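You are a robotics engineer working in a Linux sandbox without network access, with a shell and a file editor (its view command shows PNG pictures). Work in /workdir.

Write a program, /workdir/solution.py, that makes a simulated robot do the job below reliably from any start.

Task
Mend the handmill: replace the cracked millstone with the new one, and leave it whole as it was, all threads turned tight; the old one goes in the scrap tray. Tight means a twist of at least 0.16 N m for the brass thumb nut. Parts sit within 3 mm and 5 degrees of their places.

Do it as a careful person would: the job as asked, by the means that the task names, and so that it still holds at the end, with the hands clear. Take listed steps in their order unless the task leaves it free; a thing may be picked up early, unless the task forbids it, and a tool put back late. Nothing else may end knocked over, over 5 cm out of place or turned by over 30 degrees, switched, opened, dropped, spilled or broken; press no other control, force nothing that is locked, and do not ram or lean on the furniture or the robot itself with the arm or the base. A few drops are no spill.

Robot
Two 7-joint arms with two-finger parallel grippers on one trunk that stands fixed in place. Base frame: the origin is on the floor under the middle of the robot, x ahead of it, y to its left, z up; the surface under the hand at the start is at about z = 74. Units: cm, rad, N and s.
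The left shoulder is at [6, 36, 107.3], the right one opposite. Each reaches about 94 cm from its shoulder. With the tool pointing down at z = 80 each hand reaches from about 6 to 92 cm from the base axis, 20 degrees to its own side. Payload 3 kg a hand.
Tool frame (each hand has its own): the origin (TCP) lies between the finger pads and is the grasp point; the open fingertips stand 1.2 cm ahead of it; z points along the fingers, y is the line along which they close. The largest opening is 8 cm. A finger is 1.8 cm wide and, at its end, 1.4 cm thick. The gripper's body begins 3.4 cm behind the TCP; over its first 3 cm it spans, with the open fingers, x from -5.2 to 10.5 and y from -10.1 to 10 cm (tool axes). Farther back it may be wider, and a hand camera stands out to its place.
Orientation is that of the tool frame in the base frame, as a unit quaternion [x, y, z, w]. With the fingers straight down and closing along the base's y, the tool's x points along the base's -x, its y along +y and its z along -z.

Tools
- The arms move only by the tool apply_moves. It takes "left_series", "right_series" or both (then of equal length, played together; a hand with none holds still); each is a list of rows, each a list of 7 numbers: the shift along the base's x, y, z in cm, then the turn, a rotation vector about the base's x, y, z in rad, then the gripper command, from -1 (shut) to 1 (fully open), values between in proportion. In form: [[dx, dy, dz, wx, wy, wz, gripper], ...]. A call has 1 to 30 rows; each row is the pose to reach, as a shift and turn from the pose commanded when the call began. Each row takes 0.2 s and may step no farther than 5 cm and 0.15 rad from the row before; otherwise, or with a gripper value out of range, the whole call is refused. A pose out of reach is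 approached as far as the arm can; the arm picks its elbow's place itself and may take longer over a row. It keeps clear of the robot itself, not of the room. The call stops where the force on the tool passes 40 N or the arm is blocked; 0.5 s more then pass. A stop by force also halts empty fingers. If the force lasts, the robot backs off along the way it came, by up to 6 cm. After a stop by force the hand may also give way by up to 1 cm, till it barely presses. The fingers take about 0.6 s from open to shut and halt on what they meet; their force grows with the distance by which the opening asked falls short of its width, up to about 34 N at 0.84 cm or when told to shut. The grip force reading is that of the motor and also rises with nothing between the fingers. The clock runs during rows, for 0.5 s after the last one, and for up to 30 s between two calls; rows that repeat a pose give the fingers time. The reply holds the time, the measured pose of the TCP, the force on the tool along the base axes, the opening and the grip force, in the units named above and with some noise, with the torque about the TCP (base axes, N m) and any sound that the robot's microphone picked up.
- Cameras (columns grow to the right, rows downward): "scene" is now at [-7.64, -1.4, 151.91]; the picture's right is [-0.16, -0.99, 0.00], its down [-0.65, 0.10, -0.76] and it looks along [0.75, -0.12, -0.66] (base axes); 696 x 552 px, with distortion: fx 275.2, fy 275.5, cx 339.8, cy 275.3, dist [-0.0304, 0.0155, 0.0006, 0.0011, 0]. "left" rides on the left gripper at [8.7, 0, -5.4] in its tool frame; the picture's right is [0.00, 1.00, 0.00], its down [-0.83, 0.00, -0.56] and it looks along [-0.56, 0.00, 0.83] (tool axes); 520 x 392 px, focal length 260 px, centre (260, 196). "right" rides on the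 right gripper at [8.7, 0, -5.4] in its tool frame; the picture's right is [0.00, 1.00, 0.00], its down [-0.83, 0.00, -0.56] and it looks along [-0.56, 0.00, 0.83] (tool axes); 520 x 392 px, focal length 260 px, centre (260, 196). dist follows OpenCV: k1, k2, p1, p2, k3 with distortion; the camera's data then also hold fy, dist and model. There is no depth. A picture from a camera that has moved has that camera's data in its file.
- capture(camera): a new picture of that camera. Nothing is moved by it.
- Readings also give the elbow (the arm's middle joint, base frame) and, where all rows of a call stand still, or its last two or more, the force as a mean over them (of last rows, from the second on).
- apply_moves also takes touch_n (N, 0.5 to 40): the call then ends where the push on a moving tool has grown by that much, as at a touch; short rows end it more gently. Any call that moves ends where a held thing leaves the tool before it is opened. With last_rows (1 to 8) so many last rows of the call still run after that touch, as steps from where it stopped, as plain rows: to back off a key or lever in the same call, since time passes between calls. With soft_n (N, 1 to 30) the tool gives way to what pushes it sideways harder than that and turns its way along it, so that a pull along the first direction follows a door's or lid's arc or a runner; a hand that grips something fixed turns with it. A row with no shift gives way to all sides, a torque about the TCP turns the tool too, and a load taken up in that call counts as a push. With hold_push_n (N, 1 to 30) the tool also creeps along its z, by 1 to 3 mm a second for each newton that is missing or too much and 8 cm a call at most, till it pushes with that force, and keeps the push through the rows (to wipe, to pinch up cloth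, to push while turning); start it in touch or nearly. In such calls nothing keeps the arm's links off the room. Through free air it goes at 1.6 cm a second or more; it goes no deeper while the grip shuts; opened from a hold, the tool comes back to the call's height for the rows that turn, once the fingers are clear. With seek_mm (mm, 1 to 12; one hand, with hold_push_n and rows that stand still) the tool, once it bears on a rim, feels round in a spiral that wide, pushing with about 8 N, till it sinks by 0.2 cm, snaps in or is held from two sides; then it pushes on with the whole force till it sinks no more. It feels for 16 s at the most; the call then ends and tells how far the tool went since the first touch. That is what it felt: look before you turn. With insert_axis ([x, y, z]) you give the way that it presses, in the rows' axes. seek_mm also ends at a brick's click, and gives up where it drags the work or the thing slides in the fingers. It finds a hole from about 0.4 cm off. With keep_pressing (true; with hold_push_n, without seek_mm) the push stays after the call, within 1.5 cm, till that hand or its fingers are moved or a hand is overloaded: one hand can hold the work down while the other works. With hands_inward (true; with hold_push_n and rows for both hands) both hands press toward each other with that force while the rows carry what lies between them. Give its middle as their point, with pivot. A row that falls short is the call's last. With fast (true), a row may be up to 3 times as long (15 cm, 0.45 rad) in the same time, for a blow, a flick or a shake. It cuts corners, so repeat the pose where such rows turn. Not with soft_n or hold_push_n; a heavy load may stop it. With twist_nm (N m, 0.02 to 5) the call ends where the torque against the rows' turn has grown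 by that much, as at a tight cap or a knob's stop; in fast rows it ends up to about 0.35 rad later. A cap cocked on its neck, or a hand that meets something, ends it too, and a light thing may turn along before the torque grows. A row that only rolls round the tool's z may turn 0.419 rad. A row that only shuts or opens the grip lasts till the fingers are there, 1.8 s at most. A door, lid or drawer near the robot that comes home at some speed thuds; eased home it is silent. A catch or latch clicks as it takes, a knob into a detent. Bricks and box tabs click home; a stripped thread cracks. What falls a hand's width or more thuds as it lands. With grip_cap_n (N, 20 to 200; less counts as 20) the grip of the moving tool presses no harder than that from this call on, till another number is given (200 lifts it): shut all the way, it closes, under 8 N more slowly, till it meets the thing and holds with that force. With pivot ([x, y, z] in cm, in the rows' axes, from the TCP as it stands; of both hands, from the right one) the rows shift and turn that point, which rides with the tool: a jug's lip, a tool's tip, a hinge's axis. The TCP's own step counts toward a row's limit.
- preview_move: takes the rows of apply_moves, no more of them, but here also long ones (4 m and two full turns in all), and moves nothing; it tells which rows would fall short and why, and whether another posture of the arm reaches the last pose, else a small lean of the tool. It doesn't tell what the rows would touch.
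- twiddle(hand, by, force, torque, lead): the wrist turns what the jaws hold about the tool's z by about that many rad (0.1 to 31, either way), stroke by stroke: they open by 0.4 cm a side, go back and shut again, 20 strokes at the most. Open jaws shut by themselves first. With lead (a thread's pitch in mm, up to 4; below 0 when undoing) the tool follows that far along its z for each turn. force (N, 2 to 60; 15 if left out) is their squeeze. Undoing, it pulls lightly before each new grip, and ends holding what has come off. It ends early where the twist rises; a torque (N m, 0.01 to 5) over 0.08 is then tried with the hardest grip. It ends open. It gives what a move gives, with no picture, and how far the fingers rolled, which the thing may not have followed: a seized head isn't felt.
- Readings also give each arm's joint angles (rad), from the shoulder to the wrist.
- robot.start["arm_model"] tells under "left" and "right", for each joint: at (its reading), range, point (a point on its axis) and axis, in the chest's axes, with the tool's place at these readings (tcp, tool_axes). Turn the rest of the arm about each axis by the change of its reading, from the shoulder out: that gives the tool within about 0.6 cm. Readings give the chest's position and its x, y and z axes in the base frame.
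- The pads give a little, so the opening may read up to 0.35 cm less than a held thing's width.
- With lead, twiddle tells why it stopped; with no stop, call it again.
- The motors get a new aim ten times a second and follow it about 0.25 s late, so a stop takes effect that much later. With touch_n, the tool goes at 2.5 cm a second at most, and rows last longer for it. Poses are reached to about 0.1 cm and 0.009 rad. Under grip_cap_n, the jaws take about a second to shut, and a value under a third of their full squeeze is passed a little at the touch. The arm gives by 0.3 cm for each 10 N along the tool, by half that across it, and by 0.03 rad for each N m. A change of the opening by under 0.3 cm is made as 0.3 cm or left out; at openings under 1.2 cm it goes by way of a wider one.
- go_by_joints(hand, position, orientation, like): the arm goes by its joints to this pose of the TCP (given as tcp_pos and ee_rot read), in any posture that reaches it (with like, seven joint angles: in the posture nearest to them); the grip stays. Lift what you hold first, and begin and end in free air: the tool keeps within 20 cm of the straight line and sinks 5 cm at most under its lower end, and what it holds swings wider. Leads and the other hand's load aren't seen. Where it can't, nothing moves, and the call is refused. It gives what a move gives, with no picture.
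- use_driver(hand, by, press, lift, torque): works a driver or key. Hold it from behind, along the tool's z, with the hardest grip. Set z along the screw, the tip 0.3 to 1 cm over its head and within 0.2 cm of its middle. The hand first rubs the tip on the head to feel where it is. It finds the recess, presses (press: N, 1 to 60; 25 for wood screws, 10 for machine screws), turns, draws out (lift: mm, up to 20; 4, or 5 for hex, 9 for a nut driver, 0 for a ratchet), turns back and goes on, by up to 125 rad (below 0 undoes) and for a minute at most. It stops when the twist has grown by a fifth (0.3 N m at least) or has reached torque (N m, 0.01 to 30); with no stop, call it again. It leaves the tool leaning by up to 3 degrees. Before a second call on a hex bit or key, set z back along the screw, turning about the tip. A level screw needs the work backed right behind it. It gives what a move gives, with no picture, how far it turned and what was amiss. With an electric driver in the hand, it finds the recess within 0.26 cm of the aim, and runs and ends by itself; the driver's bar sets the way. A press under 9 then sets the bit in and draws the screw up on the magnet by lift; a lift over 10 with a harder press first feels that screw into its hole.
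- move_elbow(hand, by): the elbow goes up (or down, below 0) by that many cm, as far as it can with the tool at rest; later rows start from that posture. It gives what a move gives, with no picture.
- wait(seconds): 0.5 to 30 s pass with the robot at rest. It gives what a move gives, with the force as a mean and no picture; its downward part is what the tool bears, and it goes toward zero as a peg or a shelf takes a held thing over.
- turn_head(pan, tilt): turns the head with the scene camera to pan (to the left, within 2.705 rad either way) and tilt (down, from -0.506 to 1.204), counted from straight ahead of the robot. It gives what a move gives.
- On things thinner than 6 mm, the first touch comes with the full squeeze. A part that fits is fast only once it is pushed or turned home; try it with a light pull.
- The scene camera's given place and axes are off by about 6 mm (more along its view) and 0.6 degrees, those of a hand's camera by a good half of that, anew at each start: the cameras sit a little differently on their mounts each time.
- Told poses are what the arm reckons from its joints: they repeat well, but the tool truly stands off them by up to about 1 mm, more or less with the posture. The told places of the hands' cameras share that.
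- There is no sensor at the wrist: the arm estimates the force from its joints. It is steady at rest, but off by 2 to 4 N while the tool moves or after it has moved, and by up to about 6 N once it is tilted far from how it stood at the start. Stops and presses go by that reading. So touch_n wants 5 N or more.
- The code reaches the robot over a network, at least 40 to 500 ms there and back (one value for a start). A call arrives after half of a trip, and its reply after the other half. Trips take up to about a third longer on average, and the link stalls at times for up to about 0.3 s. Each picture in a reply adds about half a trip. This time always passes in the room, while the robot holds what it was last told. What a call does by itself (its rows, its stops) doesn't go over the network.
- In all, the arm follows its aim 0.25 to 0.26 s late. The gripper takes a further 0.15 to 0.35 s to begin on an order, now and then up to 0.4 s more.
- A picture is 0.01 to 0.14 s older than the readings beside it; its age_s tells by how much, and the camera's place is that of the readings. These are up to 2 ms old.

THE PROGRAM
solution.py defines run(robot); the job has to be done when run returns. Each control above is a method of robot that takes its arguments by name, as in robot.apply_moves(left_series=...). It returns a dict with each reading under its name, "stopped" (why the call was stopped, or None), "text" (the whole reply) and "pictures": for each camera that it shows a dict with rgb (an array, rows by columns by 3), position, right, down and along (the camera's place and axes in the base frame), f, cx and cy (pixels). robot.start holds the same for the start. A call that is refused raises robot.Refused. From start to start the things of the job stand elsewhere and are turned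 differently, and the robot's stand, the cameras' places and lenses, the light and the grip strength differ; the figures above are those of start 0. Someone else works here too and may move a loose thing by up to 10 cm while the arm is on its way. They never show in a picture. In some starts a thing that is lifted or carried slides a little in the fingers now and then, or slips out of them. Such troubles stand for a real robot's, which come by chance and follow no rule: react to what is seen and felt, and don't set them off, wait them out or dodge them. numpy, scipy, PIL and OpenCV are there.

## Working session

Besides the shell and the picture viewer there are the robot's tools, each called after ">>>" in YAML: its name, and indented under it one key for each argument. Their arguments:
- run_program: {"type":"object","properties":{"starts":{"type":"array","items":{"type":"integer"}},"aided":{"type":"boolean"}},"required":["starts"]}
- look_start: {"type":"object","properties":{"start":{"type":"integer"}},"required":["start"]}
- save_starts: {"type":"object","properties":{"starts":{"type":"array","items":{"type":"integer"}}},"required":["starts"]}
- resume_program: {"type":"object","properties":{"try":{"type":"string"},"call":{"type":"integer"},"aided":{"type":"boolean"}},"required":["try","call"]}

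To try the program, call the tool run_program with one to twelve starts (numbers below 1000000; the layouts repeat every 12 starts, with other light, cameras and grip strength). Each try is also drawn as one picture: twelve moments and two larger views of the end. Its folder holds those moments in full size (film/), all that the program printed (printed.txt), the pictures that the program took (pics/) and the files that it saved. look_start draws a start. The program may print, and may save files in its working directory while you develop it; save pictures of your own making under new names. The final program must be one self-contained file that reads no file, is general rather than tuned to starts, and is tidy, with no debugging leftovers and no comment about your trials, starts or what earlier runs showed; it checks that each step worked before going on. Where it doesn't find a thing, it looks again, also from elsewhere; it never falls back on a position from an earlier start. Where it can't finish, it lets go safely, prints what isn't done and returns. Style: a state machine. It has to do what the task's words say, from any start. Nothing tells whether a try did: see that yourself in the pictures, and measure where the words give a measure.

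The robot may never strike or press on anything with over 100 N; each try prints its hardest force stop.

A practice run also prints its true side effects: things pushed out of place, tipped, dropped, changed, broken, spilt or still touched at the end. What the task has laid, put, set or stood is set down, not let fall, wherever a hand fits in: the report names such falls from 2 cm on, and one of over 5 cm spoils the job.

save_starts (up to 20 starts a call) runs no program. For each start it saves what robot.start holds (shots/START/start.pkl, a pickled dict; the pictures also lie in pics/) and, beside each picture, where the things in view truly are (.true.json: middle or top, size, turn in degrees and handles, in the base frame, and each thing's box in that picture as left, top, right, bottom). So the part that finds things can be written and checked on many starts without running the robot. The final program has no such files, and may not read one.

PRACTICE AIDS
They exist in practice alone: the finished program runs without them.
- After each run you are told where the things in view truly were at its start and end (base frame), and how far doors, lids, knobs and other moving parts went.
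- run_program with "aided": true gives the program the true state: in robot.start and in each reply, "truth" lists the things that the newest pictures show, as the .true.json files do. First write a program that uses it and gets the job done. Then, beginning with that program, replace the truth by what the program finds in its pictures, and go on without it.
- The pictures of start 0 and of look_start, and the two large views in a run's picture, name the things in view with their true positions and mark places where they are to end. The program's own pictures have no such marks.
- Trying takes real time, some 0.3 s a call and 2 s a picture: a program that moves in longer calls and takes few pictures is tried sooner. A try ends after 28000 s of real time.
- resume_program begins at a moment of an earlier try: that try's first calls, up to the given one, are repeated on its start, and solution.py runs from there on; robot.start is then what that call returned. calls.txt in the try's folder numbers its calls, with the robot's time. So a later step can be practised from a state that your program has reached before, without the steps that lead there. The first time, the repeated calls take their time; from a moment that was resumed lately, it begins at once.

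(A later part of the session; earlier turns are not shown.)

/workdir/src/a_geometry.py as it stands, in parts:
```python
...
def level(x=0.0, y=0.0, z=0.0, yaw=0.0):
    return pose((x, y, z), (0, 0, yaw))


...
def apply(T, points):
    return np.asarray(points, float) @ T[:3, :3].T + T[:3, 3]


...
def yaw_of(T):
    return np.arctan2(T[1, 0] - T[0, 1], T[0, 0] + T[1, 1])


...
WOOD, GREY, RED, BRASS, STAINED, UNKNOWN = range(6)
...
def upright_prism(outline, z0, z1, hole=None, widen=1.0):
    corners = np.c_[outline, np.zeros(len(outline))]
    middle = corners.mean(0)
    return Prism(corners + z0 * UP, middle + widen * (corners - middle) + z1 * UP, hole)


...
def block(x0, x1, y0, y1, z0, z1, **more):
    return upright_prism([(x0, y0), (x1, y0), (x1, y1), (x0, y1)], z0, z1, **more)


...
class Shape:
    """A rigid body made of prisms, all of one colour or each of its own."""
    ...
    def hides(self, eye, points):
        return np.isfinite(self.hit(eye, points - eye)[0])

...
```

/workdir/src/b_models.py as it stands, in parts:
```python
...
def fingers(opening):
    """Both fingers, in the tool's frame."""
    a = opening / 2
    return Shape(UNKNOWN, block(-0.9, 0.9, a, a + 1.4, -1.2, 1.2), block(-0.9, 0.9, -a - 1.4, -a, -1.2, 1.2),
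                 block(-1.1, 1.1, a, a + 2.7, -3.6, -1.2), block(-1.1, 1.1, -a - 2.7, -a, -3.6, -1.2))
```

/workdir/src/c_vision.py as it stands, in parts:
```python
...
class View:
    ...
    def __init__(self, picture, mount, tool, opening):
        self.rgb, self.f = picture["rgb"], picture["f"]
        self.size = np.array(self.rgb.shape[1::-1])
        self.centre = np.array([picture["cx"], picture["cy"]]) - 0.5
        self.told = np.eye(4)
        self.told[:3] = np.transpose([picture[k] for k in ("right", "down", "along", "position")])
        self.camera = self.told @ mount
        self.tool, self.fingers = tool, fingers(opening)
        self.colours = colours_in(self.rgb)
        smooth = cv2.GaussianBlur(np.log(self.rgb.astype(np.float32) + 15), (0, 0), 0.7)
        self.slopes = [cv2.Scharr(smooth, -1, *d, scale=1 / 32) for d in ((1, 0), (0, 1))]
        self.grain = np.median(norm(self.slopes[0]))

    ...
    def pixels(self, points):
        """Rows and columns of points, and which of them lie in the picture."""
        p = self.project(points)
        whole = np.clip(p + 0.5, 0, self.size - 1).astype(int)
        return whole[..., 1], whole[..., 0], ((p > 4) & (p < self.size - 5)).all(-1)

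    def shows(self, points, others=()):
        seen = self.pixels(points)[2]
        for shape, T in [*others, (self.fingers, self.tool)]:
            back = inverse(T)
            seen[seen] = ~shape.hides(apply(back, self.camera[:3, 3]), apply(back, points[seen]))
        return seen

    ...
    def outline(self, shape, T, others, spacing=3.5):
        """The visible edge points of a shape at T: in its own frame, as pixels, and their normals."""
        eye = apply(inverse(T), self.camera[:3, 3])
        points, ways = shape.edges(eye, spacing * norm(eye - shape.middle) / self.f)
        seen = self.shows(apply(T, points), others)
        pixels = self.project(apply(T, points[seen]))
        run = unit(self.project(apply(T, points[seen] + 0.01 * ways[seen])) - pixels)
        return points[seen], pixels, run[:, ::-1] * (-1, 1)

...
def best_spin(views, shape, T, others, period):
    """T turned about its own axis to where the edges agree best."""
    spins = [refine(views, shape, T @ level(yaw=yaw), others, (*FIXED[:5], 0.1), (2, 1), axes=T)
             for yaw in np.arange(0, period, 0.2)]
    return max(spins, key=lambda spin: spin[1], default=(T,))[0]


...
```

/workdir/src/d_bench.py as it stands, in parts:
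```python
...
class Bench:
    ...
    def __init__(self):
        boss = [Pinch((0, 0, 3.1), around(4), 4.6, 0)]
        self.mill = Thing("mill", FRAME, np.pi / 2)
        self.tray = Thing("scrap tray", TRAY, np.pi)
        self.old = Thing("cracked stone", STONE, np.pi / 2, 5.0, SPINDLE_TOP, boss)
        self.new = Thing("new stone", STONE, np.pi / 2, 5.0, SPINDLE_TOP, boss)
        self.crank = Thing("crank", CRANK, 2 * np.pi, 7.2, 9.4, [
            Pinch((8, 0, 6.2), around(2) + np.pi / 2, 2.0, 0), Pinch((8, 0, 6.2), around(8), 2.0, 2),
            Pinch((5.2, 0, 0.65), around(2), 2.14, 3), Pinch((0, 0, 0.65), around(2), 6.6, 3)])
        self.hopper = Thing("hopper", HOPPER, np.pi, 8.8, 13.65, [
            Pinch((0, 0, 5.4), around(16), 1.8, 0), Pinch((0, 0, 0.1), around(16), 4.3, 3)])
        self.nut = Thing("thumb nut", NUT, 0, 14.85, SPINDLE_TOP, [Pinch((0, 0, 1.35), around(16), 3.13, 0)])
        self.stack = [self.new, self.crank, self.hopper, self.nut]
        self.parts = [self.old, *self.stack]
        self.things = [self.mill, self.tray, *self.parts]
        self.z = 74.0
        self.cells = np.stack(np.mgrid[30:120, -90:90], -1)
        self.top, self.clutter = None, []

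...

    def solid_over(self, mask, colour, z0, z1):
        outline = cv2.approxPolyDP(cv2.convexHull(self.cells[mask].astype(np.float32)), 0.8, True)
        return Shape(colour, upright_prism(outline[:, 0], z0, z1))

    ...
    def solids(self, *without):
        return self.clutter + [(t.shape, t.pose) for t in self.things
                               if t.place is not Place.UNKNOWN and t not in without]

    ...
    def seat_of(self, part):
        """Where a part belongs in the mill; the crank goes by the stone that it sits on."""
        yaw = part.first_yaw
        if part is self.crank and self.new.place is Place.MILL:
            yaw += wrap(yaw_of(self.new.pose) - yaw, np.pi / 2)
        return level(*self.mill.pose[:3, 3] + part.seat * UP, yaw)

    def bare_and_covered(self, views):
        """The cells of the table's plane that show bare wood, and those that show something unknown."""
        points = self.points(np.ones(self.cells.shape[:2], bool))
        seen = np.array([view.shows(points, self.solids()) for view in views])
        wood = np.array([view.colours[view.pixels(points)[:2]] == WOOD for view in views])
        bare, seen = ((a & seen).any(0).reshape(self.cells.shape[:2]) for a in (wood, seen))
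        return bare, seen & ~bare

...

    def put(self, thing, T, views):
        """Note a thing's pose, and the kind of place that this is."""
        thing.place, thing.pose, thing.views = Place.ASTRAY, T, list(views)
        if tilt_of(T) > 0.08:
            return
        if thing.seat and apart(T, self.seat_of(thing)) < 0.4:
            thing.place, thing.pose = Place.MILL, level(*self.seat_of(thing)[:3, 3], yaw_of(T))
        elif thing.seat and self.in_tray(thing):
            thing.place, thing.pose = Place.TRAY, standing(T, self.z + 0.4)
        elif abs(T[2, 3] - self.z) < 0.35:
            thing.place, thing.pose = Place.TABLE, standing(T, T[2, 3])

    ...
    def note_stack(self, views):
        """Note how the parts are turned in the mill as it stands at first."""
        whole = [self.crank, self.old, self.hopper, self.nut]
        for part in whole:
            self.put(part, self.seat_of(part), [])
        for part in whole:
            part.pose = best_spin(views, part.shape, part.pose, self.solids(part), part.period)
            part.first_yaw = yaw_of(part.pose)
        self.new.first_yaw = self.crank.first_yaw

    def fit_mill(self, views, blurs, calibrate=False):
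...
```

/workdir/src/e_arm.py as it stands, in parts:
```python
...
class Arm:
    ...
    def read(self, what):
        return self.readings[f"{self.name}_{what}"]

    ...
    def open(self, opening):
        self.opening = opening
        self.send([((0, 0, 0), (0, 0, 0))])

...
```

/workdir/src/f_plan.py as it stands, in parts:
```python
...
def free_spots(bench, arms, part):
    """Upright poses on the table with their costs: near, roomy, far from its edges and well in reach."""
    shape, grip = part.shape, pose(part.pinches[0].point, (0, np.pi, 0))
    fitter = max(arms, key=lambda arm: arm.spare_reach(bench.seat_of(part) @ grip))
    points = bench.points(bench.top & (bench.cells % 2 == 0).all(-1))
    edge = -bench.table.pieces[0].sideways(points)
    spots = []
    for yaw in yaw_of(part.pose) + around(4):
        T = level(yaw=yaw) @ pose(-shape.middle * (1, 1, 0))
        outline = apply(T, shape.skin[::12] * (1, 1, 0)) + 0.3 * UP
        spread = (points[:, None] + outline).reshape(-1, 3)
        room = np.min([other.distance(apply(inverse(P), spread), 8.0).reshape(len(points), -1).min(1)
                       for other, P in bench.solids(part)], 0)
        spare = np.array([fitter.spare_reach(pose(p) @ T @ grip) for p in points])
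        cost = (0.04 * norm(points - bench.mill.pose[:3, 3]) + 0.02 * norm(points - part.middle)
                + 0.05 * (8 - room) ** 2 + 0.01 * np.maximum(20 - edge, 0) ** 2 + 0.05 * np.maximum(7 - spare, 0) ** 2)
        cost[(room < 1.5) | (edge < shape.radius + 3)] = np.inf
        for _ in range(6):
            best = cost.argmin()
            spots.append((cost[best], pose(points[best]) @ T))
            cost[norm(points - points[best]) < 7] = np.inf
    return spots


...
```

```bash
            best, least = plan, total
    return best


E
cat > g_job.py <<'E'
# ---------------------------------------------------------------- the job

State = Enum("State", "SURVEY CALIBRATE DECIDE FIND APPROACH GRIP UNSCREW LIFT CARRY SET_DOWN FIT "
                      "SCREW TIGHTEN RELEASE INSPECT RECOVER DONE GIVE_UP")


class Mending:
    """The state machine. Each state is the method of its name, and returns the next state."""

    def __init__(self, robot):
        readings = dict(robot.start)
        self.robot, self.bench = robot, Bench()
        self.arms = [Arm(robot, readings, name) for name in ("left", "right")]
        self.plan, self.failed_picks, self.tight, self.problem = None, [], False, ""

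    def run(self):
        state, troubles = State.SURVEY, 0
        for _ in range(400):
            try:
                state = getattr(self, state.name.lower())()
            except (Trouble, self.robot.Refused) as trouble:
                self.problem, troubles = str(trouble), troubles + 1
                state = State.RECOVER if troubles < 25 else State.GIVE_UP
            if state in (State.DONE, State.GIVE_UP):
                break
        self.finish(state is State.DONE)

    # -------- what several states share

    @property
    def load(self):
        return next(iter(self.bench.at(Place.HAND)), None)

    def travel(self, arm, T):
        """Go up, across at the least height that is clear, and down; the other arm makes way first."""
        for other in self.arms:
            if other is not arm and T is not arm.home and apart(other.pose, other.home) > 1:
                self.travel(other, other.home)
        load, start = self.load, arm.pose
        obstacles = self.bench.solids(load) + self.bench.ground

        def is_clear(P):
            carried = [(load.shape, P @ inverse(self.plan.grasp))] if load else []
            return gap(arm.body(P, round(arm.width)), obstacles) > 1.2 and gap(carried, obstacles) > 1.0
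        low, high = sorted((start[2, 3], T[2, 3]))
        for height in np.arange(high if load else low, high + 25):
            A, B = (raised(P, max(height - P[2, 3], 0)) for P in (start, T))
            if all(map(is_clear, arm.line(A, B, 1.5))):
                break
        else:
            raise Trouble("there is no clear way for the hand")
        if apart(start, A) > 0.1:
            arm.creep(A, 15)
        arm.go(B, 2.0 if load else 4.0)
        if apart(B, T) > 0.1:
            arm.creep(T)

    def look_round(self, arm, target, distance):
        views = []
        for T in arm.viewpoints(target, distance, self.bench.z + 21):
            self.travel(arm, T)
            if arm.opening < 8:
                arm.open(8.0)
            views.append(arm.look())
        return views

    def nearest_arm(self, point):
        return min(self.arms, key=lambda arm: norm(point - arm.shoulder))

    def check_width(self):
        if abs(self.plan.arm.width - self.plan.width) > 0.45:
            raise Trouble(f"the {self.plan.part.name} isn't between the fingers")

    def check_load(self):
        """Feel that the part is still held, and see how it lies in the fingers."""
        self.check_width()
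        arm, part = self.plan.arm, self.plan.part
        view, others = arm.look(), self.bench.solids(part)

        def seen(sink, swing):
            guess = view.tool @ pose((0, 0, sink), (0, swing, 0)) @ inverse(self.plan.grasp)
            return refine([view], part.shape, guess, others, IN_FINGERS, NEAR if sink else NEAR[3:], view.tool)
        T, support = max(seen(0, 0), seen(0.3, 0), key=lambda result: result[1])
        if support < 0.4:
            tries = itertools.starmap(seen, itertools.product((-0.3, 0.1, 0.5, 1.0), (-0.25, 0, 0.25)))
            T, support = max((T, support), *tries, key=lambda result: result[1])
        if support < 0.25:
            raise Trouble(f"the {part.name} can't be made out in the fingers")
        part.pose, self.plan = T, self.plan._replace(grasp=inverse(T) @ view.tool)
        return view

    def held_pose(self):
        return self.plan.arm.pose @ inverse(self.plan.grasp)

    def redirect(self, *aims):
        """Choose a new goal for the part that is held."""
        arm, part, grasp, width, opening = self.plan[:5]
        part.pose = self.held_pose()
        for aim in aims:
            plan = best_plan(self.bench, self.arms, part, aim, [(0, arm, grasp, width, opening)])
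            if plan:
                self.plan = plan
                return State.CARRY
        self.problem = f"there is nowhere to put the {part.name}"
        return State.GIVE_UP

    def jobs(self):
        """The moves (part, place) that would bring the work on, the most pressing first."""
        bench = self.bench
        built = list(itertools.takewhile(self.sits_right, bench.stack))
        wanted = bench.stack[len(built):][:1]
        blocking = [part for part in bench.at(Place.MILL) if part not in built]
        astray = [part for part in bench.at(Place.ASTRAY, Place.TRAY) if part is not bench.old]
        for part in sorted(astray, key=lambda part: -part.middle[2]):
            yield part, Place.TABLE
        if any(norm((part.middle - bench.mill.middle)[:2]) < 5 for part in astray):
            return
        if blocking and blocking[-1] is not bench.old:
            yield blocking[-1], Place.TABLE
        elif bench.old.place is not Place.TRAY:
            yield from ((bench.old, Place.TRAY), (bench.old, Place.TABLE))
        else:
            yield from itertools.product(wanted, (Place.MILL, Place.TABLE))

    def sits_right(self, part):
        off = wrap(yaw_of(part.pose) - part.first_yaw, part.period) if part.period else 0
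        return part.place is Place.MILL and abs(off) < np.radians(4.5)

    # -------- the states

    def survey(self):
        """Find the table, the mill, the tray and the new stone from above."""
        bench, views = self.bench, []
        for inward, ahead in ((0, 0), (12, 4), (-12, 8)):
            for arm in self.arms:
                arm.go(arm.home)
            for arm in self.arms:
                if inward:
                    arm.go(moved(arm.home, (ahead, -arm.side * inward, 0)))
                views.append(arm.look())
            if bench.map_table(views):
                for thing in (bench.mill, bench.tray, bench.new):
                    if thing is bench.new:
                        bench.note_stack(views)
                        bench.map_clutter(views)
                    T, sure = bench.locate(thing, views)
                    if not sure:
                        self.problem = f"the {thing.name} wasn't found"
                        break
                    bench.put(thing, standing(T, bench.z), [])
                else:
                    return State.CALIBRATE
        return State.GIVE_UP

    def calibrate(self):
        """Each hand looks at the mill from three sides, which tells its place and the camera's."""
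        bench = self.bench
        for arm in sorted(self.arms, key=lambda arm: -norm(bench.mill.middle - arm.shoulder)):
            views = self.look_round(arm, bench.hopper.middle, 17)
            change, support = bench.fit_mill(views, (8, 6, 4, *FINE), calibrate=True)
            if support < 0.4:
                raise Trouble("the mill doesn't look as it should")
            arm.mount = arm.mount @ change
            for view in views:
                view.camera = view.told @ arm.mount
            bench.note_stack(views)
        bench.z = bench.mill.pose[2, 3]
        return State.DECIDE

    def decide(self):
        """Choose the next part to move, and the hand, grasp and goal for it."""
        if any(thing.place is Place.UNKNOWN for thing in self.bench.things):
            return State.FIND
        jobs = list(self.jobs())
        if not jobs and self.tight:
            return State.INSPECT
        for part, aim in jobs or [(self.bench.nut, Place.MILL)]:
            picks = [(cost + 2 * sum(np.allclose(part.pose @ grasp, T, atol=0.3) for T in self.failed_picks),
                      arm, grasp, *rest) for cost, grasp, *rest in grasps(part) for arm in self.arms]
            self.plan = best_plan(self.bench, self.arms, part, aim, picks)
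            if self.plan:
                return State.APPROACH
            self.problem = f"no hand can get at the {part.name}"
        return State.GIVE_UP

    def find(self):
        """Look for a missing thing from several sides: where it last was, then all over the table."""
        bench = self.bench
        thing = next(thing for thing in bench.things if thing.place is Place.UNKNOWN)
        middle = bench.mill.pose[:3, 3]
        targets = [np.r_[thing.middle[:2], bench.z + 3]] + [middle + (0, y, 3) for y in (-22, 22, 0, -48, 48)]
        for _ in range(10):
            if not targets:
                break
            target = targets.pop(0)
            views = self.look_round(self.nearest_arm(target), target, 27)
            T, sure = bench.locate(thing, views, any_way=thing is not bench.tray)
            if T is not None and norm((apply(T, thing.shape.middle) - target)[:2]) > 10:
                targets.insert(0 if sure else len(targets), apply(T, thing.shape.middle))
            elif sure:
                bench.put(thing, T, views)
                bench.check_bystanders(views[-1], thing)
                return State.DECIDE
        self.problem = f"the {thing.name} can't be found"
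        return State.GIVE_UP

    def approach(self):
        """Bring the open hand over the part, and see that it is still there."""
        arm, part, grasp = self.plan[:3]
        before = part.pose
        self.travel(arm, hover(self.bench, before @ grasp))
        arm.open(self.plan.opening)
        view = arm.look()
        there = self.bench.confirm(part, view, (8, 5, *FINE))
        self.bench.check_bystanders(view, part)
        return State.GRIP if there and apart(before, part.pose) < 1.5 else State.DECIDE

    def grip(self):
        """Go down round the part, look once more, and shut the fingers."""
        arm, part, grasp = self.plan[:3]
        self.failed_picks.append(part.pose @ grasp)
        arm.creep(raised(part.pose @ grasp, (arm.pose - part.pose @ grasp)[2, 3]))
        if not arm.feel(part.pose @ grasp) and apart(arm.pose, part.pose @ grasp) > 0.4:
            raise Trouble(f"the hand met something on its way to the {part.name}")
        if not self.bench.confirm(part, arm.look()):
            raise Trouble(f"the {part.name} is no longer where it was")
        arm.settle(part.pose @ grasp)
        arm.open(0.0)
        self.check_width()
        self.failed_picks.pop()
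        if part is self.bench.nut and part.place is Place.MILL:
            return State.TIGHTEN if self.plan.aim is Place.MILL else State.UNSCREW
        return State.LIFT

    def unscrew(self):
        """Turn the nut stroke by stroke, till it comes away with a light pull."""
        arm, self.tight = self.plan.arm, False
        position = arm.pose[:3, 3]
        for _ in range(11):
            position[2] += arm.wind(1, PITCH)
            risen = (self.held_pose() - self.bench.seat_of(self.bench.nut))[2, 3]
            if risen > THREAD - 0.25 and arm.feel(raised(arm.pose, 0.6), 6, 0.125):
                return State.LIFT
            self.grip_again(position, -1)
        raise Trouble("the nut doesn't come off")

    def grip_again(self, position, way):
        arm = self.plan.arm
        arm.open(self.plan.width + 1.1)
        arm.wind(way)
        arm.settle(tool_pose(position, arm.coordinates(arm.pose)[6]))
        arm.open(0.0)
        self.check_width()

    def lift(self):
        """Draw the part straight up, off the spindle if it is on it."""
        bench, (arm, part) = self.bench, self.plan[:2]
        on_spindle = norm((part.pose - bench.mill.pose)[:2, 3]) < 3
        rise = over_spindle(bench, part, self.held_pose()) if on_spindle else 2.5
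        if not arm.feel(raised(arm.pose, rise), 8 if part is bench.nut else 20):
            if part is bench.nut and on_spindle:
                return State.UNSCREW
            raise Trouble(f"the {part.name} sticks")
        part.place = Place.HAND
        self.check_load()
        return State.CARRY

    def carry(self):
        """Bring the part over its goal."""
        arm, part, grasp, _, _, aim, goal = self.plan
        rise = over_spindle(self.bench, part, goal) if aim is Place.MILL else 3.5
        self.travel(arm, raised(goal @ grasp, rise))
        self.check_width()
        return State.FIT if aim is Place.MILL else State.SET_DOWN

    def set_down(self):
        """See that the place is as it was, and lower the part till it stands."""
        bench, view = self.bench, self.check_load()
        arm, part, grasp, _, _, aim, goal = self.plan
        bench.check_bystanders(view)
        if aim is Place.TRAY:
            if not (bench.confirm(bench.tray, view, (6, *FINE)) or bench.spot_again(bench.tray, view)):
                return self.redirect(Place.TABLE)
            if apart(goal, bench.tray.pose) > 1.2:
                return self.redirect(Place.TRAY, Place.TABLE)
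        elif gap([(part.shape, goal)], bench.solids(part)) < 1.0:
            return self.redirect(Place.TABLE)
        arm.creep(raised(goal @ grasp, 0.8))
        arm.feel(raised(goal @ grasp, -0.7), 8 if part.shape is STONE else 6, 0.2)
        if abs((self.held_pose() - goal)[2, 3]) > 0.5:
            raise Trouble(f"the {part.name} didn't come to stand")
        return State.RELEASE

    def align(self, height, offset):
        """Hold the part square over its seat, with its foot at a height over the table."""
        bench, (arm, part) = self.bench, self.plan[:2]
        for _ in range(4):
            bench.fit_mill([self.check_load()], FINE)
            goal = spun_towards(bench.seat_of(part), part.pose, part.period)
            self.plan = self.plan._replace(goal=goal)
            T = moved(goal @ self.plan.grasp, (*offset, height - part.seat))
            if part is bench.nut:
                if not squarely(self.plan.grasp):
                    raise Trouble("the nut lies askew in the fingers")
                T = tool_pose(T[:3, 3], arm.coordinates(arm.pose)[6])
            near = apart(arm.pose, T) < 0.3
            arm.settle(raised(T, (arm.pose - T)[2, 3]))
            arm.settle(T)
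            if near:
                break

    def fit(self):
        """Lower the part over the spindle; where it catches, back off and try a little aside."""
        bench, (arm, part) = self.bench, self.plan[:2]
        if part is bench.nut:
            arm.wind(1)
        for attempt in range(7):
            self.align(part.mouth + 0.7, 0.08 * attempt ** 0.5 * np.array([np.cos(2.4 * attempt), np.sin(2.4 * attempt)]))
            above = arm.pose
            if part is bench.nut:
                if self.start_thread():
                    return State.SCREW
            else:
                arm.feel(raised(above, part.seat - part.mouth - 1.2), 8, 0.3)
                if (self.held_pose() - self.plan.goal)[2, 3] < 0.3:
                    return State.RELEASE
            arm.creep(raised(arm.pose, (above - arm.pose)[2, 3]), 25)
            if part is bench.nut:
                arm.wind(1)
        raise Trouble(f"the {part.name} doesn't go on")

    def start_thread(self):
        """Set the nut on the spindle, give it one stroke, and try with a light pull whether it holds."""
        arm = self.plan.arm
        if arm.feel(raised(arm.pose, -1.6), 6, 0.1):
            return False
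        arm.send([(-0.08 * UP, (0, 0, 0))])
        arm.wind(-1, PITCH)
        self.plan.part.pose = self.held_pose()
        return not arm.feel(raised(arm.pose, 0.7), 6, 0.125)

    def screw(self):
        """Run the nut down its thread, short of the last turn."""
        bench, (arm, nut) = self.bench, self.plan[:2]
        seat = bench.seat_of(nut)
        nut.place = Place.ASTRAY
        left = THREAD - PITCH * arm.ROLL / np.pi
        while True:
            self.grip_again(apply(seat, nut.pinches[0].point) + left * UP, 1)
            if left < 1.5 * PITCH:
                return State.TIGHTEN
            left += arm.wind(-1, PITCH)

    def tighten(self):
        """Turn the nut till the twist is well over what counts as tight."""
        arm = self.plan.arm
        for _ in range(3):
            reply = arm.call("twiddle", hand=arm.name, by=12, force=25, torque=0.3, lead=10 * PITCH)
            arm.opening = self.plan.opening
            if "rose to the torque" in reply["text"]:
                self.tight = True
                return State.RELEASE
        raise Trouble("the nut doesn't get tight")

    def release(self):
        """Let go, draw back, and see that the part stays as it was put."""
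        bench, (arm, part) = self.bench, self.plan[:2]
        T = self.plan.goal if self.plan.aim is Place.MILL else self.held_pose()
        arm.open(self.plan.opening)
        bench.put(part, standing(T, self.plan.goal[2, 3]), [])
        arm.creep(hover(bench, arm.pose), 15)
        bench.confirm(part, arm.look(), (5, *FINE))
        return State.DECIDE

    def inspect(self):
        """Look the finished mill and the tray over."""
        bench = self.bench
        for things, distance in (([bench.tray, bench.old], 27), (bench.stack, 19)):
            target = np.mean([thing.middle for thing in things], 0)
            arm = self.nearest_arm(target)
            self.travel(arm, next(arm.viewpoints(target, distance, bench.z + 21)))
            view = arm.look()
            for thing in things:
                bench.confirm(thing, view)
        return State.DECIDE if list(self.jobs()) or bench.tray.place is Place.UNKNOWN else State.DONE

    def recover(self):
        """Put down what is still held; else free the hand, and have the part looked for."""
        if self.plan is None:
            return State.DECIDE if self.bench.nut.views else State.SURVEY
        arm, part = self.plan[:2]
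        if self.load and abs(arm.width - self.plan.width) < 0.45:
            arm.feel(raised(arm.pose, 1.5), 25)
            return self.redirect(Place.TABLE)
        if self.load:
            part.pose = self.held_pose()
        part.place = Place.UNKNOWN
        arm.open(max(self.plan.opening, arm.width))
        arm.feel(raised(arm.pose, max(self.bench.z + 21 - arm.pose[2, 3], 0)), 20)
        return State.DECIDE

    def finish(self, done):
        """Let go of anything still held, take the hands away, and say how it went."""
        bench = self.bench
        for arm in self.arms:
            try:
                if self.load and arm is self.plan.arm:
                    arm.feel(raised(arm.pose, bench.z - arm.pose[2, 3]))
                    self.load.place = Place.UNKNOWN
                if arm.opening == 0:
                    arm.open(min(arm.width + 1.5, 8.0))
                arm.feel(raised(arm.pose, max(bench.z + 23 - arm.pose[2, 3], 0)), 20)
                arm.go(arm.home)
            except (Trouble, self.robot.Refused) as trouble:
                print(f"The {arm.name} hand couldn't draw back: {trouble}.")
        if done:
            print("The mill is whole and tight with the new stone in it; the cracked one is in the scrap tray.")
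            return
        missing = [f"the {part.name} isn't in the mill" for part in bench.stack if part.place is not Place.MILL]
        missing += ["the cracked stone isn't in the tray"] * (bench.old.place is not Place.TRAY)
        missing += ["the nut hasn't been tightened"] * (not self.tight)
        print(f"Not finished, because {self.problem}: {'; '.join(missing) or 'the last check is missing'}.")


def run(robot):
    Mending(robot).run()
E
cat > ../dev/footer.py <<'E'


# ======== development logging (not part of the final program)
import pickle, sys, time, traceback
np.set_printoptions(suppress=True, precision=2, linewidth=200)
TN = {'thumb nut': 'brass thumb nut', 'hopper': 'tin handmill hopper', 'crank': 'wooden handmill crank', 'cracked stone': 'cracked millstone', 'new stone': 'new millstone', 'scrap tray': 'scrap tray'}
class Spy:
    def __init__(s, r):
        s.r = r; s.start = r.start; s.Refused = r.Refused; s.n = 0; s.t = 0; s.log = []; s.truth = {}; s.note(r.start); s.last = dict(r.start); s.hook = None
    def note(s, o):
        for t in o.get('truth') or []: s.truth[t['name']] = (s.n, t)
    def __getattr__(s, name):
        def f(**k):
            if s.hook: k = s.hook(name, k) or k
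            o = getattr(s.r, name)(**k); s.n += 1; s.note(o); s.t = o.get('t', s.t); s.last.update(o)
            s.log.append((s.n, name, k, {a: b for a, b in o.items() if a != 'pictures'}))
            h = k.get('hand') or ('left' if 'left_series' in k else 'right')
            if o.get('stopped'): say('    stop', name, o['stopped'][:60], np.array(o[h + '_tcp_pos']), 'F', o[h + '_contact_force'], [l for l in o['text'].split('\n') if 'rolled' in l])
            for l in o['text'].split('\n'):
                if l.startswith('heard') or 'fall short' in l: say('    ', l[:150])
            return o
        return f
def say(*a): print(SPY.n, '%.0f' % SPY.t, *a, file=OUT, flush=True)
def err(th, T=None):
    T = th.pose if T is None else T
    if T is None: return 'None'
    m = apply(T, th.shape.middle); s = '%s yaw %.1f tilt %.1f' % (m, np.degrees(yaw_of(T)), np.degrees(tilt_of(T)))
    n, t = SPY.truth.get(TN.get(th.name), (0, None))
    if t: s += ' | err(%d) %s yaw %.1f tt %s' % (SPY.n - n, m - t['centre'], np.degrees(wrap(yaw_of(T) - np.radians(t['yaw']), th.period or 1e-6)), t['tilt'])
    return s
def wrapm(cls, name, after=None, before=None):
    f = getattr(cls, name) if cls else globals()[name]
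    def g(*a, **k):
        if before: before(*a, **k)
        try: r = f(*a, **k)
        except Exception as e:
            if before: say('  !!', repr(e))
            raise
        if after: after(r, *a, **k)
        return r
    setattr(cls, name, g) if cls else globals().__setitem__(name, g)
LAST = {}
def snapshot(job):
    b = job.bench
    return dict(things={t.name: (t.pose, t.place.name, t.first_yaw) for t in b.things}, z=b.z, mounts={a.name: a.mount for a in job.arms}, tight=job.tight, openings={a.name: a.opening for a in job.arms},
                top=b.top, table=b.table.pieces[0].top[:, :2] if b.top is not None else None, clutter=[c.pieces[0].top[:, :2] for c, _ in b.clutter],
                plan=job.plan and (job.plan.arm.name, job.plan.part.name, job.plan.grasp, job.plan.width, job.plan.opening, job.plan.aim.name, job.plan.goal))
def restore(job, d):
    b = job.bench
    for t in b.things: t.pose, p, t.first_yaw = d['things'][t.name]; t.place = Place[p]
    b.z, b.top, job.tight = d['z'], d['top'], d['tight']
    if b.top is not None: b.table = Shape(WOOD, upright_prism(d['table'], -4, 0))
    b.clutter = [(Shape(UNKNOWN, upright_prism(c, 0, 28)), level(z=b.z)) for c in d['clutter']]
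    for a in job.arms: a.mount = d['mounts'][a.name]; a.opening = d['openings'][a.name]
    p = d['plan']
    if p: job.plan = Plan([a for a in job.arms if a.name == p[0]][0], [t for t in b.things if t.name == p[1]][0], *p[2:5], Place[p[5]], p[6])
STATES = []
def instrument():
    for st in State:
        if hasattr(Mending, st.name.lower()):
            wrapm(Mending, st.name.lower(), before=lambda j, st=st: (say(st.name, 'cpu %.0f' % time.process_time()), LAST.update(state=st.name, job=j), STATES.append((SPY.n, st.name, snapshot(j)))))
    wrapm(None, 'fit', lambda r, *a, **k: LAST.update(sup=r[1]))
    wrapm(None, 'agreement', lambda r, *a, **k: LAST.update(ag=r))
    wrapm(Bench, 'confirm', lambda r, b, t, *a: say('  confirm', t.name, r, t.place.name, 'sup %.2f ag %.2f' % (LAST['sup'], LAST['ag'][0]), err(t)))
    wrapm(Bench, 'locate', lambda r, b, t, *a, **k: say('  locate', t.name, r[1], 'sup %.2f' % LAST.get('sup', 0), err(t, r[0])))
    wrapm(Bench, 'fit_mill', lambda r, b, *a, **k: say('  mill', b.mill.pose[:3, 3], 'sup %.2f' % r[1], *(difference(np.eye(4), r[0]) * np.array([[1], [57.3]]) if k else '')))
    wrapm(Mending, 'check_load', lambda r, j: say('  held', j.plan.grasp[:3, 3], 'w', j.plan.arm.width, 'sup %.2f' % LAST['sup'], err(j.plan.part)))
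    wrapm(None, 'best_plan', lambda p, b, arms, part, aim, *a: say('  plan', part.name, aim.name, p and (p.arm.name, 'pick', p.arm.coordinates(part.pose @ p.grasp), 'put', p.arm.coordinates(p.goal @ p.grasp), p.opening)))
    def saved(v, arm):
        pickle.dump(dict(pic=SPY.last['pictures'][arm.name], hand=arm.name, truth=SPY.last.get('truth'), read={k: x for k, x in SPY.last.items() if k != 'pictures'}, snap=snapshot(LAST['job'])), open('%03d_%s.pkl' % (SPY.n, LAST['state'].lower().replace('_', '')), 'wb'))
    wrapm(Arm, 'look', saved)
def experiment(job): pass
def run(robot):
    global SPY, OUT
    OUT = open('out.txt', 'w'); SPY = Spy(robot); instrument()
    try:
        job = Mending(SPY); experiment(job); job.run()
    except Exception: traceback.print_exc(file=OUT); print(traceback.format_exc()[-600:])
    finally:
        OUT.flush(); pickle.dump(SPY.log, open('log.pkl', 'wb')); pickle.dump(STATES, open('states.pkl', 'wb'))
E
cat > ../dev/mk.sh <<'E'
#!/bin/bash
# mk.sh final | dev [extra.py]
cd /workdir
if [ "$1" = final ]; then cat src/[a-z]_*.py > solution.py; else cat src/[a-z]_*.py dev/footer.py $2 > solution.py; fi
python3 -m py_compile solution.py && wc -l solution.py; rm -rf __pycache__
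E
chmod +x ../dev/mk.sh; ../dev/mk.sh dev; cd ../dev; sed -i 's/\[a-c\]_\*/[a-z]_*/' data.py; df -h /workdir | tail -1
cat > t11.py <<'E'
from data import *
class FakeRobot:
    start=pickle.load(open('../shots/0/start.pkl','rb'))
    def preview_move(s,**k): assert len(list(k.values())[0])<=30; return {'text':''}
ims=[]
for r in RUNS[:int(sys.argv[1])]:
    job=Mending(FakeRobot()); b=job.bench
    vs=list(dataset([r],('survey',)))[:2]
    for v in vs: v.camera=v.told
    t0=time.time(); b.map_table(vs)
    for th in (b.mill,b.tray,b.new):
        if th is b.new: b.note_stack(vs); b.map_clutter(vs)
        T,sure=b.locate(th,vs); b.put(th,standing(T,b.z),[]); print(r,th.name,sure,T[:3,3],'%.0f'%np.degrees(yaw_of(T)))
    print([round(np.degrees(p.first_yaw)) for p in b.parts],'%.1fs'%(time.time()-t0))
    ims+=[overlay(v,b.solids()+b.ground,1) for v in vs]
    for h in('left','right'):
        cs=[v for v in dataset([r],('cal',)) if v.hand==h]; ref=inverse(cs[0].told)@cs[0].camera; t0=time.time()
        for v in cs: v.camera=v.told
        ch,su=b.fit_mill(cs,(8,6,4,*FINE),calibrate=True)
        for v in cs: v.camera=v.told@ch
        b.note_stack(cs)
        d=difference(ref,ch); print('  ',h,b.mill.pose[:3,3],'%.2f'%su,d[0],d[1]*57,[round(np.degrees(p.first_yaw),1) for p in b.parts],'%.1fs'%(time.time()-t0))
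    for i in range(8):
        t0=time.time(); st=job.decide(); p=job.plan
        if not p: print(job.problem); break
        print('     ',p.part.name,p.aim.name,p.arm.name,p.arm.coordinates(p.part.pose@p.grasp),p.arm.coordinates(p.goal@p.grasp),'%.1f'%p.opening,'%.1fs'%(time.time()-t0)); b.put(p.part,p.goal,[])
sheet(ims,4)
E
time python3 t11.py 2
```

```text
1415 solution.py
/dev/vda        252G  1.9G   80G   3% /
007_start7 mill True [78.13  4.63 74.03] 90
007_start7 scrap tray True [ 73.75 -24.45  74.02] 116
007_start7 new stone False [102.81  16.23  74.  ] -110
[0, -89, -89, 160, 0] 4.0s
   left [78.01  5.08 73.93] 0.58 [ 0.11 -0.03  0.03] [ 0.09 -0.26  0.21] [np.float64(68.3), np.float64(-90.1), np.float64(-90.1), np.float64(-90.3), np.float64(0.0)] 2.4s
   right [77.97  4.9  73.94] 0.55 [-0.02 -0.11 -0.07] [-0.18  0.07 -0.13] [np.float64(90.2), np.float64(-90.1), np.float64(-90.1), np.float64(-90.0), np.float64(0.0)] 2.3s
      thumb nut TABLE left [77.97  4.9  90.14 -0.   -0.    0.   -1.18] [78.   24.   75.35 -0.   -0.    0.   -1.18] 5.5 0.5s
      hopper TABLE left [77.97  4.9  88.14  0.    0.   -0.   -0.78] [78.   38.   79.4  -0.   -0.    0.   -0.78] 4.2 3.3s
      crank TABLE right [77.96 -3.1  87.34 -0.   -0.    0.    3.14] [ 78.95 -39.99  80.2    0.    -0.     0.     1.57] 4.4 1.6s
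      cracked stone TRAY right [77.35  4.9  82.89  0.   -0.63  0.    3.15] [ 73.17 -24.24  78.35  -0.21  -0.59   0.     2.8 ] 7.0 0.3s
no hand can get at the new stone
008_start0 mill True [73.01 -5.23 74.05] -90
008_start0 scrap tray True [ 73.18 -29.66  73.99] 96
008_start0 new stone True [84.1  13.77 73.99] 77
[9, -89, -89, 94, 0] 3.9s
   left [73.12 -4.93 74.08] 0.58 [0.08 0.01 0.21] [ 0.27 -0.23  0.11] [np.float64(64.0), np.float64(-90.1), np.float64(-90.1), np.float64(-90.0), np.float64(0.0)] 2.5s
   right [72.98 -4.95 74.05] 0.61 [ 0.09 -0.01  0.01] [-0.03 -0.16  0.14] [np.float64(119.9), np.float64(-90.1), np.float64(-90.1), np.float64(-90.3), np.float64(0.0)] 2.7s
      thumb nut TABLE right [72.98 -4.95 90.25  0.   -0.    0.    0.79] [ 74.   -48.    75.35   0.    -0.     0.     0.79] 5.5 0.7s
      hopper TABLE right [72.98 -4.95 88.25  0.   -0.    0.    1.57] [ 74.  -62.   79.4  -0.   -0.    0.   -0. ] 4.2 4.8s
      crank TABLE right [ 72.96 -12.95  87.45  -0.     0.     0.     3.14] [60.95 14.01 80.2   0.   -0.    0.    1.57] 4.4 3.4s
      cracked stone TRAY right [72.67 -4.42 83.   -0.54 -0.31  0.    2.09] [ 73.11 -29.04  78.35  -0.62  -0.07   0.     1.68] 7.0 0.4s
no hand can get at the new stone
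real	0m36.580s
user	0m40.049s
sys	0m0.524s
```

View /tmp/m.png

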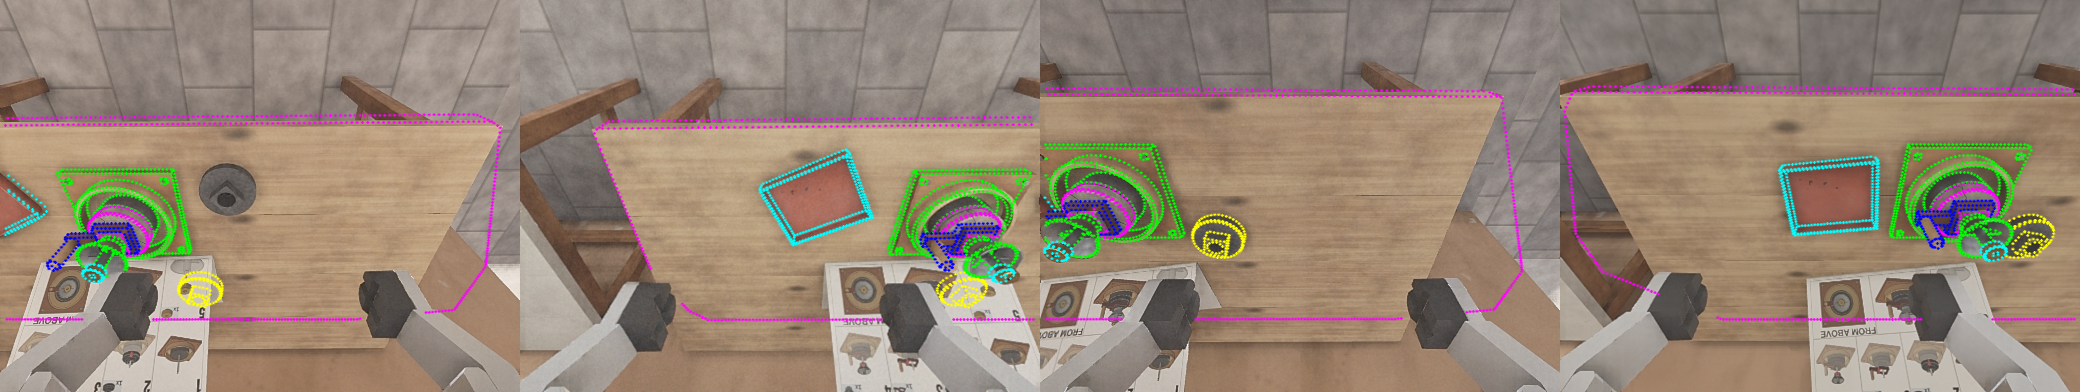

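```bash
cd /workdir/src && python3 - <<'E'
s=open('d_bench.py').read()
i=s.index("    def bare_and_covered("); j=s.index("    def put(self")
s=s[:i]+'''    def bare_cells(self, views):
        """The largest patch of the table's plane that shows bare wood, and all cells that are in view."""
        points = self.points(np.ones(self.cells.shape[:2], bool))
        seen = np.array([view.shows(points, self.solids()) for view in views])
        wood = np.array([view.colours[view.pixels(points)[:2]] == WOOD for view in views])
        wood, seen = ((a & seen).any(0).reshape(self.cells.shape[:2]) for a in (wood, seen))
        labels, _ = ndimage.label(ndimage.binary_opening(wood, np.ones((4, 4))))
        return labels == max(np.bincount(labels[labels > 0], minlength=1).argmax(), 1), seen

    def map_table(self, views):
        x, y = self.cells[self.bare_cells(views)[0]].T
        if len(x) < 1000:
            return False
        (front, back), (right, left) = (
            (np.percentile([a[b == line].min() for line in set(b)], 60),
             np.percentile([a[b == line].max() for line in set(b)], rank)) for a, b, rank in ((x, y, 80), (y, x, 30)))
        self.table = Shape(WOOD, block(front, back, right, left, -4, 0))
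        self.top = ((self.cells >= (front, right)) & (self.cells <= (back, left))).all(-1)
        return True

    def map_clutter(self, views):
        """Whatever is on the table, is larger than a part and isn't known counts as a tall obstacle."""
        self.clutter = []
        bare, seen = self.bare_cells(views)
        covered = ndimage.binary_closing(seen & ~bare, np.ones((9, 9))) & ~bare & self.top
        labels, count = ndimage.label(ndimage.binary_opening(covered, np.ones((13, 13))))
        for label in range(1, count + 1):
            outline = cv2.approxPolyDP(cv2.convexHull(np.float32(self.cells[labels == label])), 0.8, True)
            self.clutter.append((Shape(UNKNOWN, upright_prism(outline[:, 0], 0, 28)), level(z=self.z)))

'''+s[j:]
i=s.index("    def solid_over("); j=s.index("    @property\n    def ground")
s=s[:i]+s[j:]
s=s.replace("self.top, self.clutter = None, []","self.table, self.top, self.clutter = None, None, []").replace("np.mgrid[30:120","np.mgrid[30:130")
s=s.replace("""        whole = [self.crank, self.old, self.hopper, self.nut]
        for part in whole:
            self.put(part, self.seat_of(part), [])
        for part in whole:
            part.pose = best_spin(views, part.shape, part.pose, self.solids(part), part.period)
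            part.first_yaw = yaw_of(part.pose)
        self.new.first_yaw = self.crank.first_yaw
""","""        for part in (self.old, self.crank, self.hopper, self.nut):
            self.put(part, self.seat_of(part), [])
        for part in (self.crank, self.hopper):
            part.pose = best_spin(views, part.shape, part.pose, self.solids(part, self.old), part.period)
            part.first_yaw = yaw_of(part.pose)
        self.old.first_yaw = self.new.first_yaw = self.crank.first_yaw
        self.old.pose = self.seat_of(self.old)
""")
open('d_bench.py','w').write(s)
E
cd ../dev && sed -i 's/        if not p: print(job.problem); break/        if not p:\n            print(job.problem,b.new.place,b.old.place,list(job.jobs())); break/; s/\[round(np.degrees(p.first_yaw),1) for p in b.parts\]/np.degrees([p.first_yaw for p in b.parts])/' t11.py && time python3 t11.py 2
```

```text
007_start7 mill True [78.14  4.63 74.03] 0
007_start7 scrap tray True [ 73.76 -24.45  74.02] -65
007_start7 new stone True [71.51 25.68 74.  ] -49
[-89, -89, -89, 102, 0] 3.5s
   left [78.01  5.08 73.93] 0.58 [ 0.11 -0.03  0.03] [ 0.1  -0.26  0.23] [-90.11 -90.11 -90.11 -90.12   0.  ] 2.2s
   right [77.97  4.9  73.94] 0.55 [-0.01 -0.11 -0.07] [-0.18  0.07 -0.13] [-90.09 -90.09 -90.09 -89.95   0.  ] 2.2s
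      thumb nut TABLE left [77.97  4.9  90.14 -0.   -0.    0.   -0.79] [78.   40.   75.35 -0.   -0.    0.   -0.79] 5.5 0.6s
      hopper TABLE left [77.97  4.9  88.14  0.    0.   -0.   -0.78] [78.   54.   79.4  -0.   -0.    0.   -0.78] 4.2 3.7s
      crank TABLE right [77.96 -3.1  87.34 -0.   -0.    0.    3.14] [ 78.95 -39.99  80.2    0.    -0.     0.     1.57] 4.4 1.8s
      cracked stone TRAY right [77.36  4.9  82.89 -0.   -0.63  0.    3.14] [ 73.17 -24.24  78.35  -0.21  -0.59   0.     2.8 ] 7.0 0.3s
      new stone MILL left [71.05 25.28 77.95  0.41 -0.47  0.   -2.43] [77.36  4.9  82.89 -0.   -0.63  0.   -3.14] 7.0 0.4s
      crank MILL right [ 78.95 -39.99  80.2    0.    -0.     0.     1.57] [77.96 -3.1  87.34  0.    0.   -0.    3.14] 4.4 0.2s
      hopper MILL left [78.   54.   79.4  -0.   -0.    0.   -0.78] [77.97  4.9  88.14 -0.   -0.    0.   -0.78] 4.2 0.5s
      thumb nut MILL left [78.   40.   75.35 -0.   -0.    0.   -0.79] [77.97  4.9  90.14 -0.   -0.    0.   -1.18] 5.5 0.3s
008_start0 mill True [73.   -5.23 74.05] -90
008_start0 scrap tray True [ 73.18 -29.66  74.  ] -84
008_start0 new stone True [84.1  13.78 74.  ] -104
[-89, -89, -89, 94, 0] 3.6s
   left [73.12 -4.93 74.08] 0.58 [0.08 0.01 0.21] [ 0.27 -0.23  0.11] [-90.08 -90.08 -90.08 -90.03   0.  ] 2.1s
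   right [72.98 -4.95 74.05] 0.61 [ 0.09 -0.01  0.01] [-0.03 -0.16  0.14] [-90.14 -90.14 -90.14 -90.29   0.  ] 2.1s
      thumb nut TABLE right [72.98 -4.95 90.25  0.   -0.    0.    0.79] [ 74.   -48.    75.35   0.    -0.     0.     0.79] 5.5 0.7s
      hopper TABLE right [72.98 -4.95 88.25  0.   -0.    0.    1.57] [62.   16.   79.4   0.   -0.    0.    1.57] 4.2 4.4s
      crank TABLE right [ 72.96 -12.95  87.45  -0.     0.     0.     3.14] [ 80.95 -41.99  80.2    0.    -0.     0.     1.57] 4.4 1.8s
      cracked stone TRAY right [72.36 -4.95 83.   -0.   -0.63  0.    3.14] [ 72.7  -29.27  78.35  -0.4   -0.49   0.     2.46] 7.0 0.4s
      new stone MILL left [83.5  13.93 77.95 -0.16 -0.61  0.   -3.39] [72.36 -4.95 83.   -0.   -0.63  0.   -3.14] 7.0 0.2s
      crank MILL right [ 80.95 -41.99  80.2    0.    -0.     0.     1.57] [ 72.96 -12.95  87.45   0.     0.    -0.     3.14] 4.4 0.2s
      hopper MILL right [62.   16.   79.4   0.   -0.    0.    1.57] [72.98 -4.95 88.25  0.   -0.    0.    1.57] 4.2 0.7s
      thumb nut MILL right [ 74.   -48.    75.35   0.    -0.     0.     0.39] [72.98 -4.95 90.25  0.   -0.    0.    1.18] 5.5 0.3s
real	0m34.045s
user	0m37.841s
sys	0m0.388s
```

View /tmp/m.png

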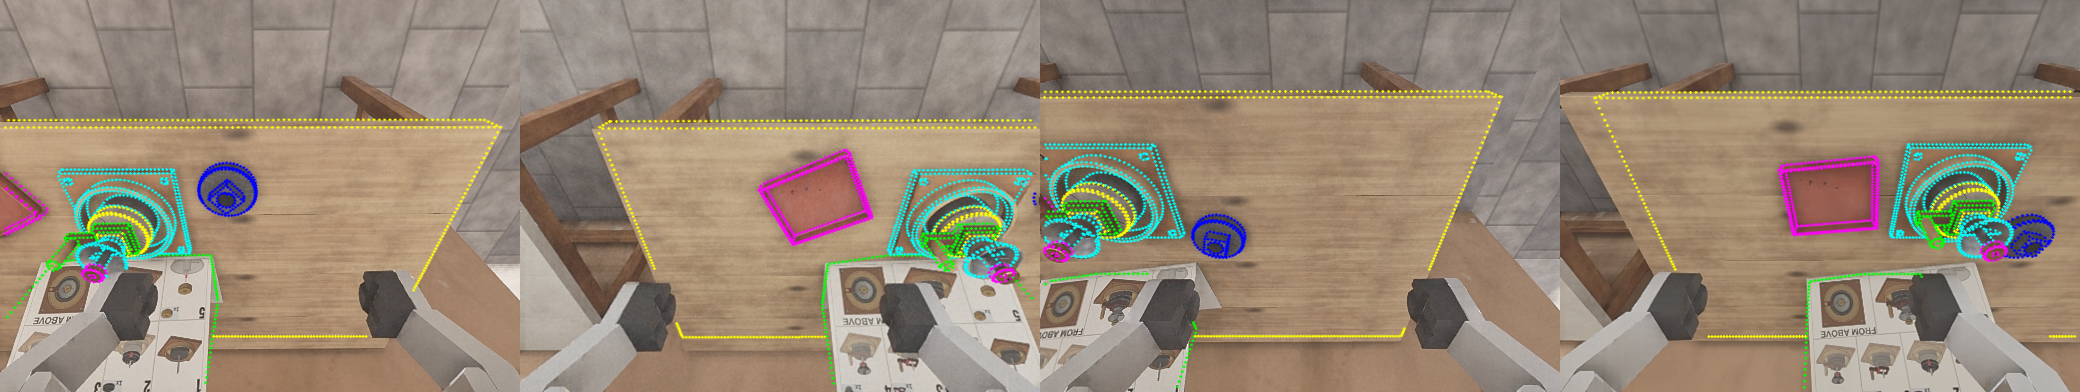

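```bash
cd /workdir/src && python3 - <<'E'
s=open('c_vision.py').read()
s=s.replace("self.tool, self.fingers = tool, fingers(opening)","self.tool, self.fingers = tool, [(fingers(opening), tool)]")
s=s.replace("""    def shows(self, points, others=()):
        seen = self.pixels(points)[2]
        for shape, T in [*others, (self.fingers, self.tool)]:""","""    def shows(self, points, others):
        seen = self.pixels(points)[2]
        for shape, T in others:""")
s=s.replace("for shape, T in [*others, (self.fingers, self.tool)]:","for shape, T in others + self.fingers:")
s=s.replace("self.shows(apply(T, points), others)","self.shows(apply(T, points), others + self.fingers)")
open('c_vision.py','w').write(s)
s=open('d_bench.py').read()
s=s.replace("""        covered = ndimage.binary_closing(seen & ~bare, np.ones((9, 9))) & ~bare & self.top
""","""        covered = ndimage.binary_closing(seen & ~bare, np.ones((9, 9))) & ~bare & self.top
""").replace("and all cells that are in view.","and all cells that nothing known hides.")
open('d_bench.py','w').write(s)
s=open('f_plan.py').read()
s=s.replace("0.01 * np.maximum(20 - edge","0.02 * np.maximum(20 - edge")
open('f_plan.py','w').write(s)
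E
cd ../dev && sed -i 's/^    for h in(.left.,.right.):/    if len(sys.argv)>2: continue\n&/' t11.py && python3 t11.py 6 x | grep -c True; ./mk.sh dev
```

```text
18
1418 solution.py
```

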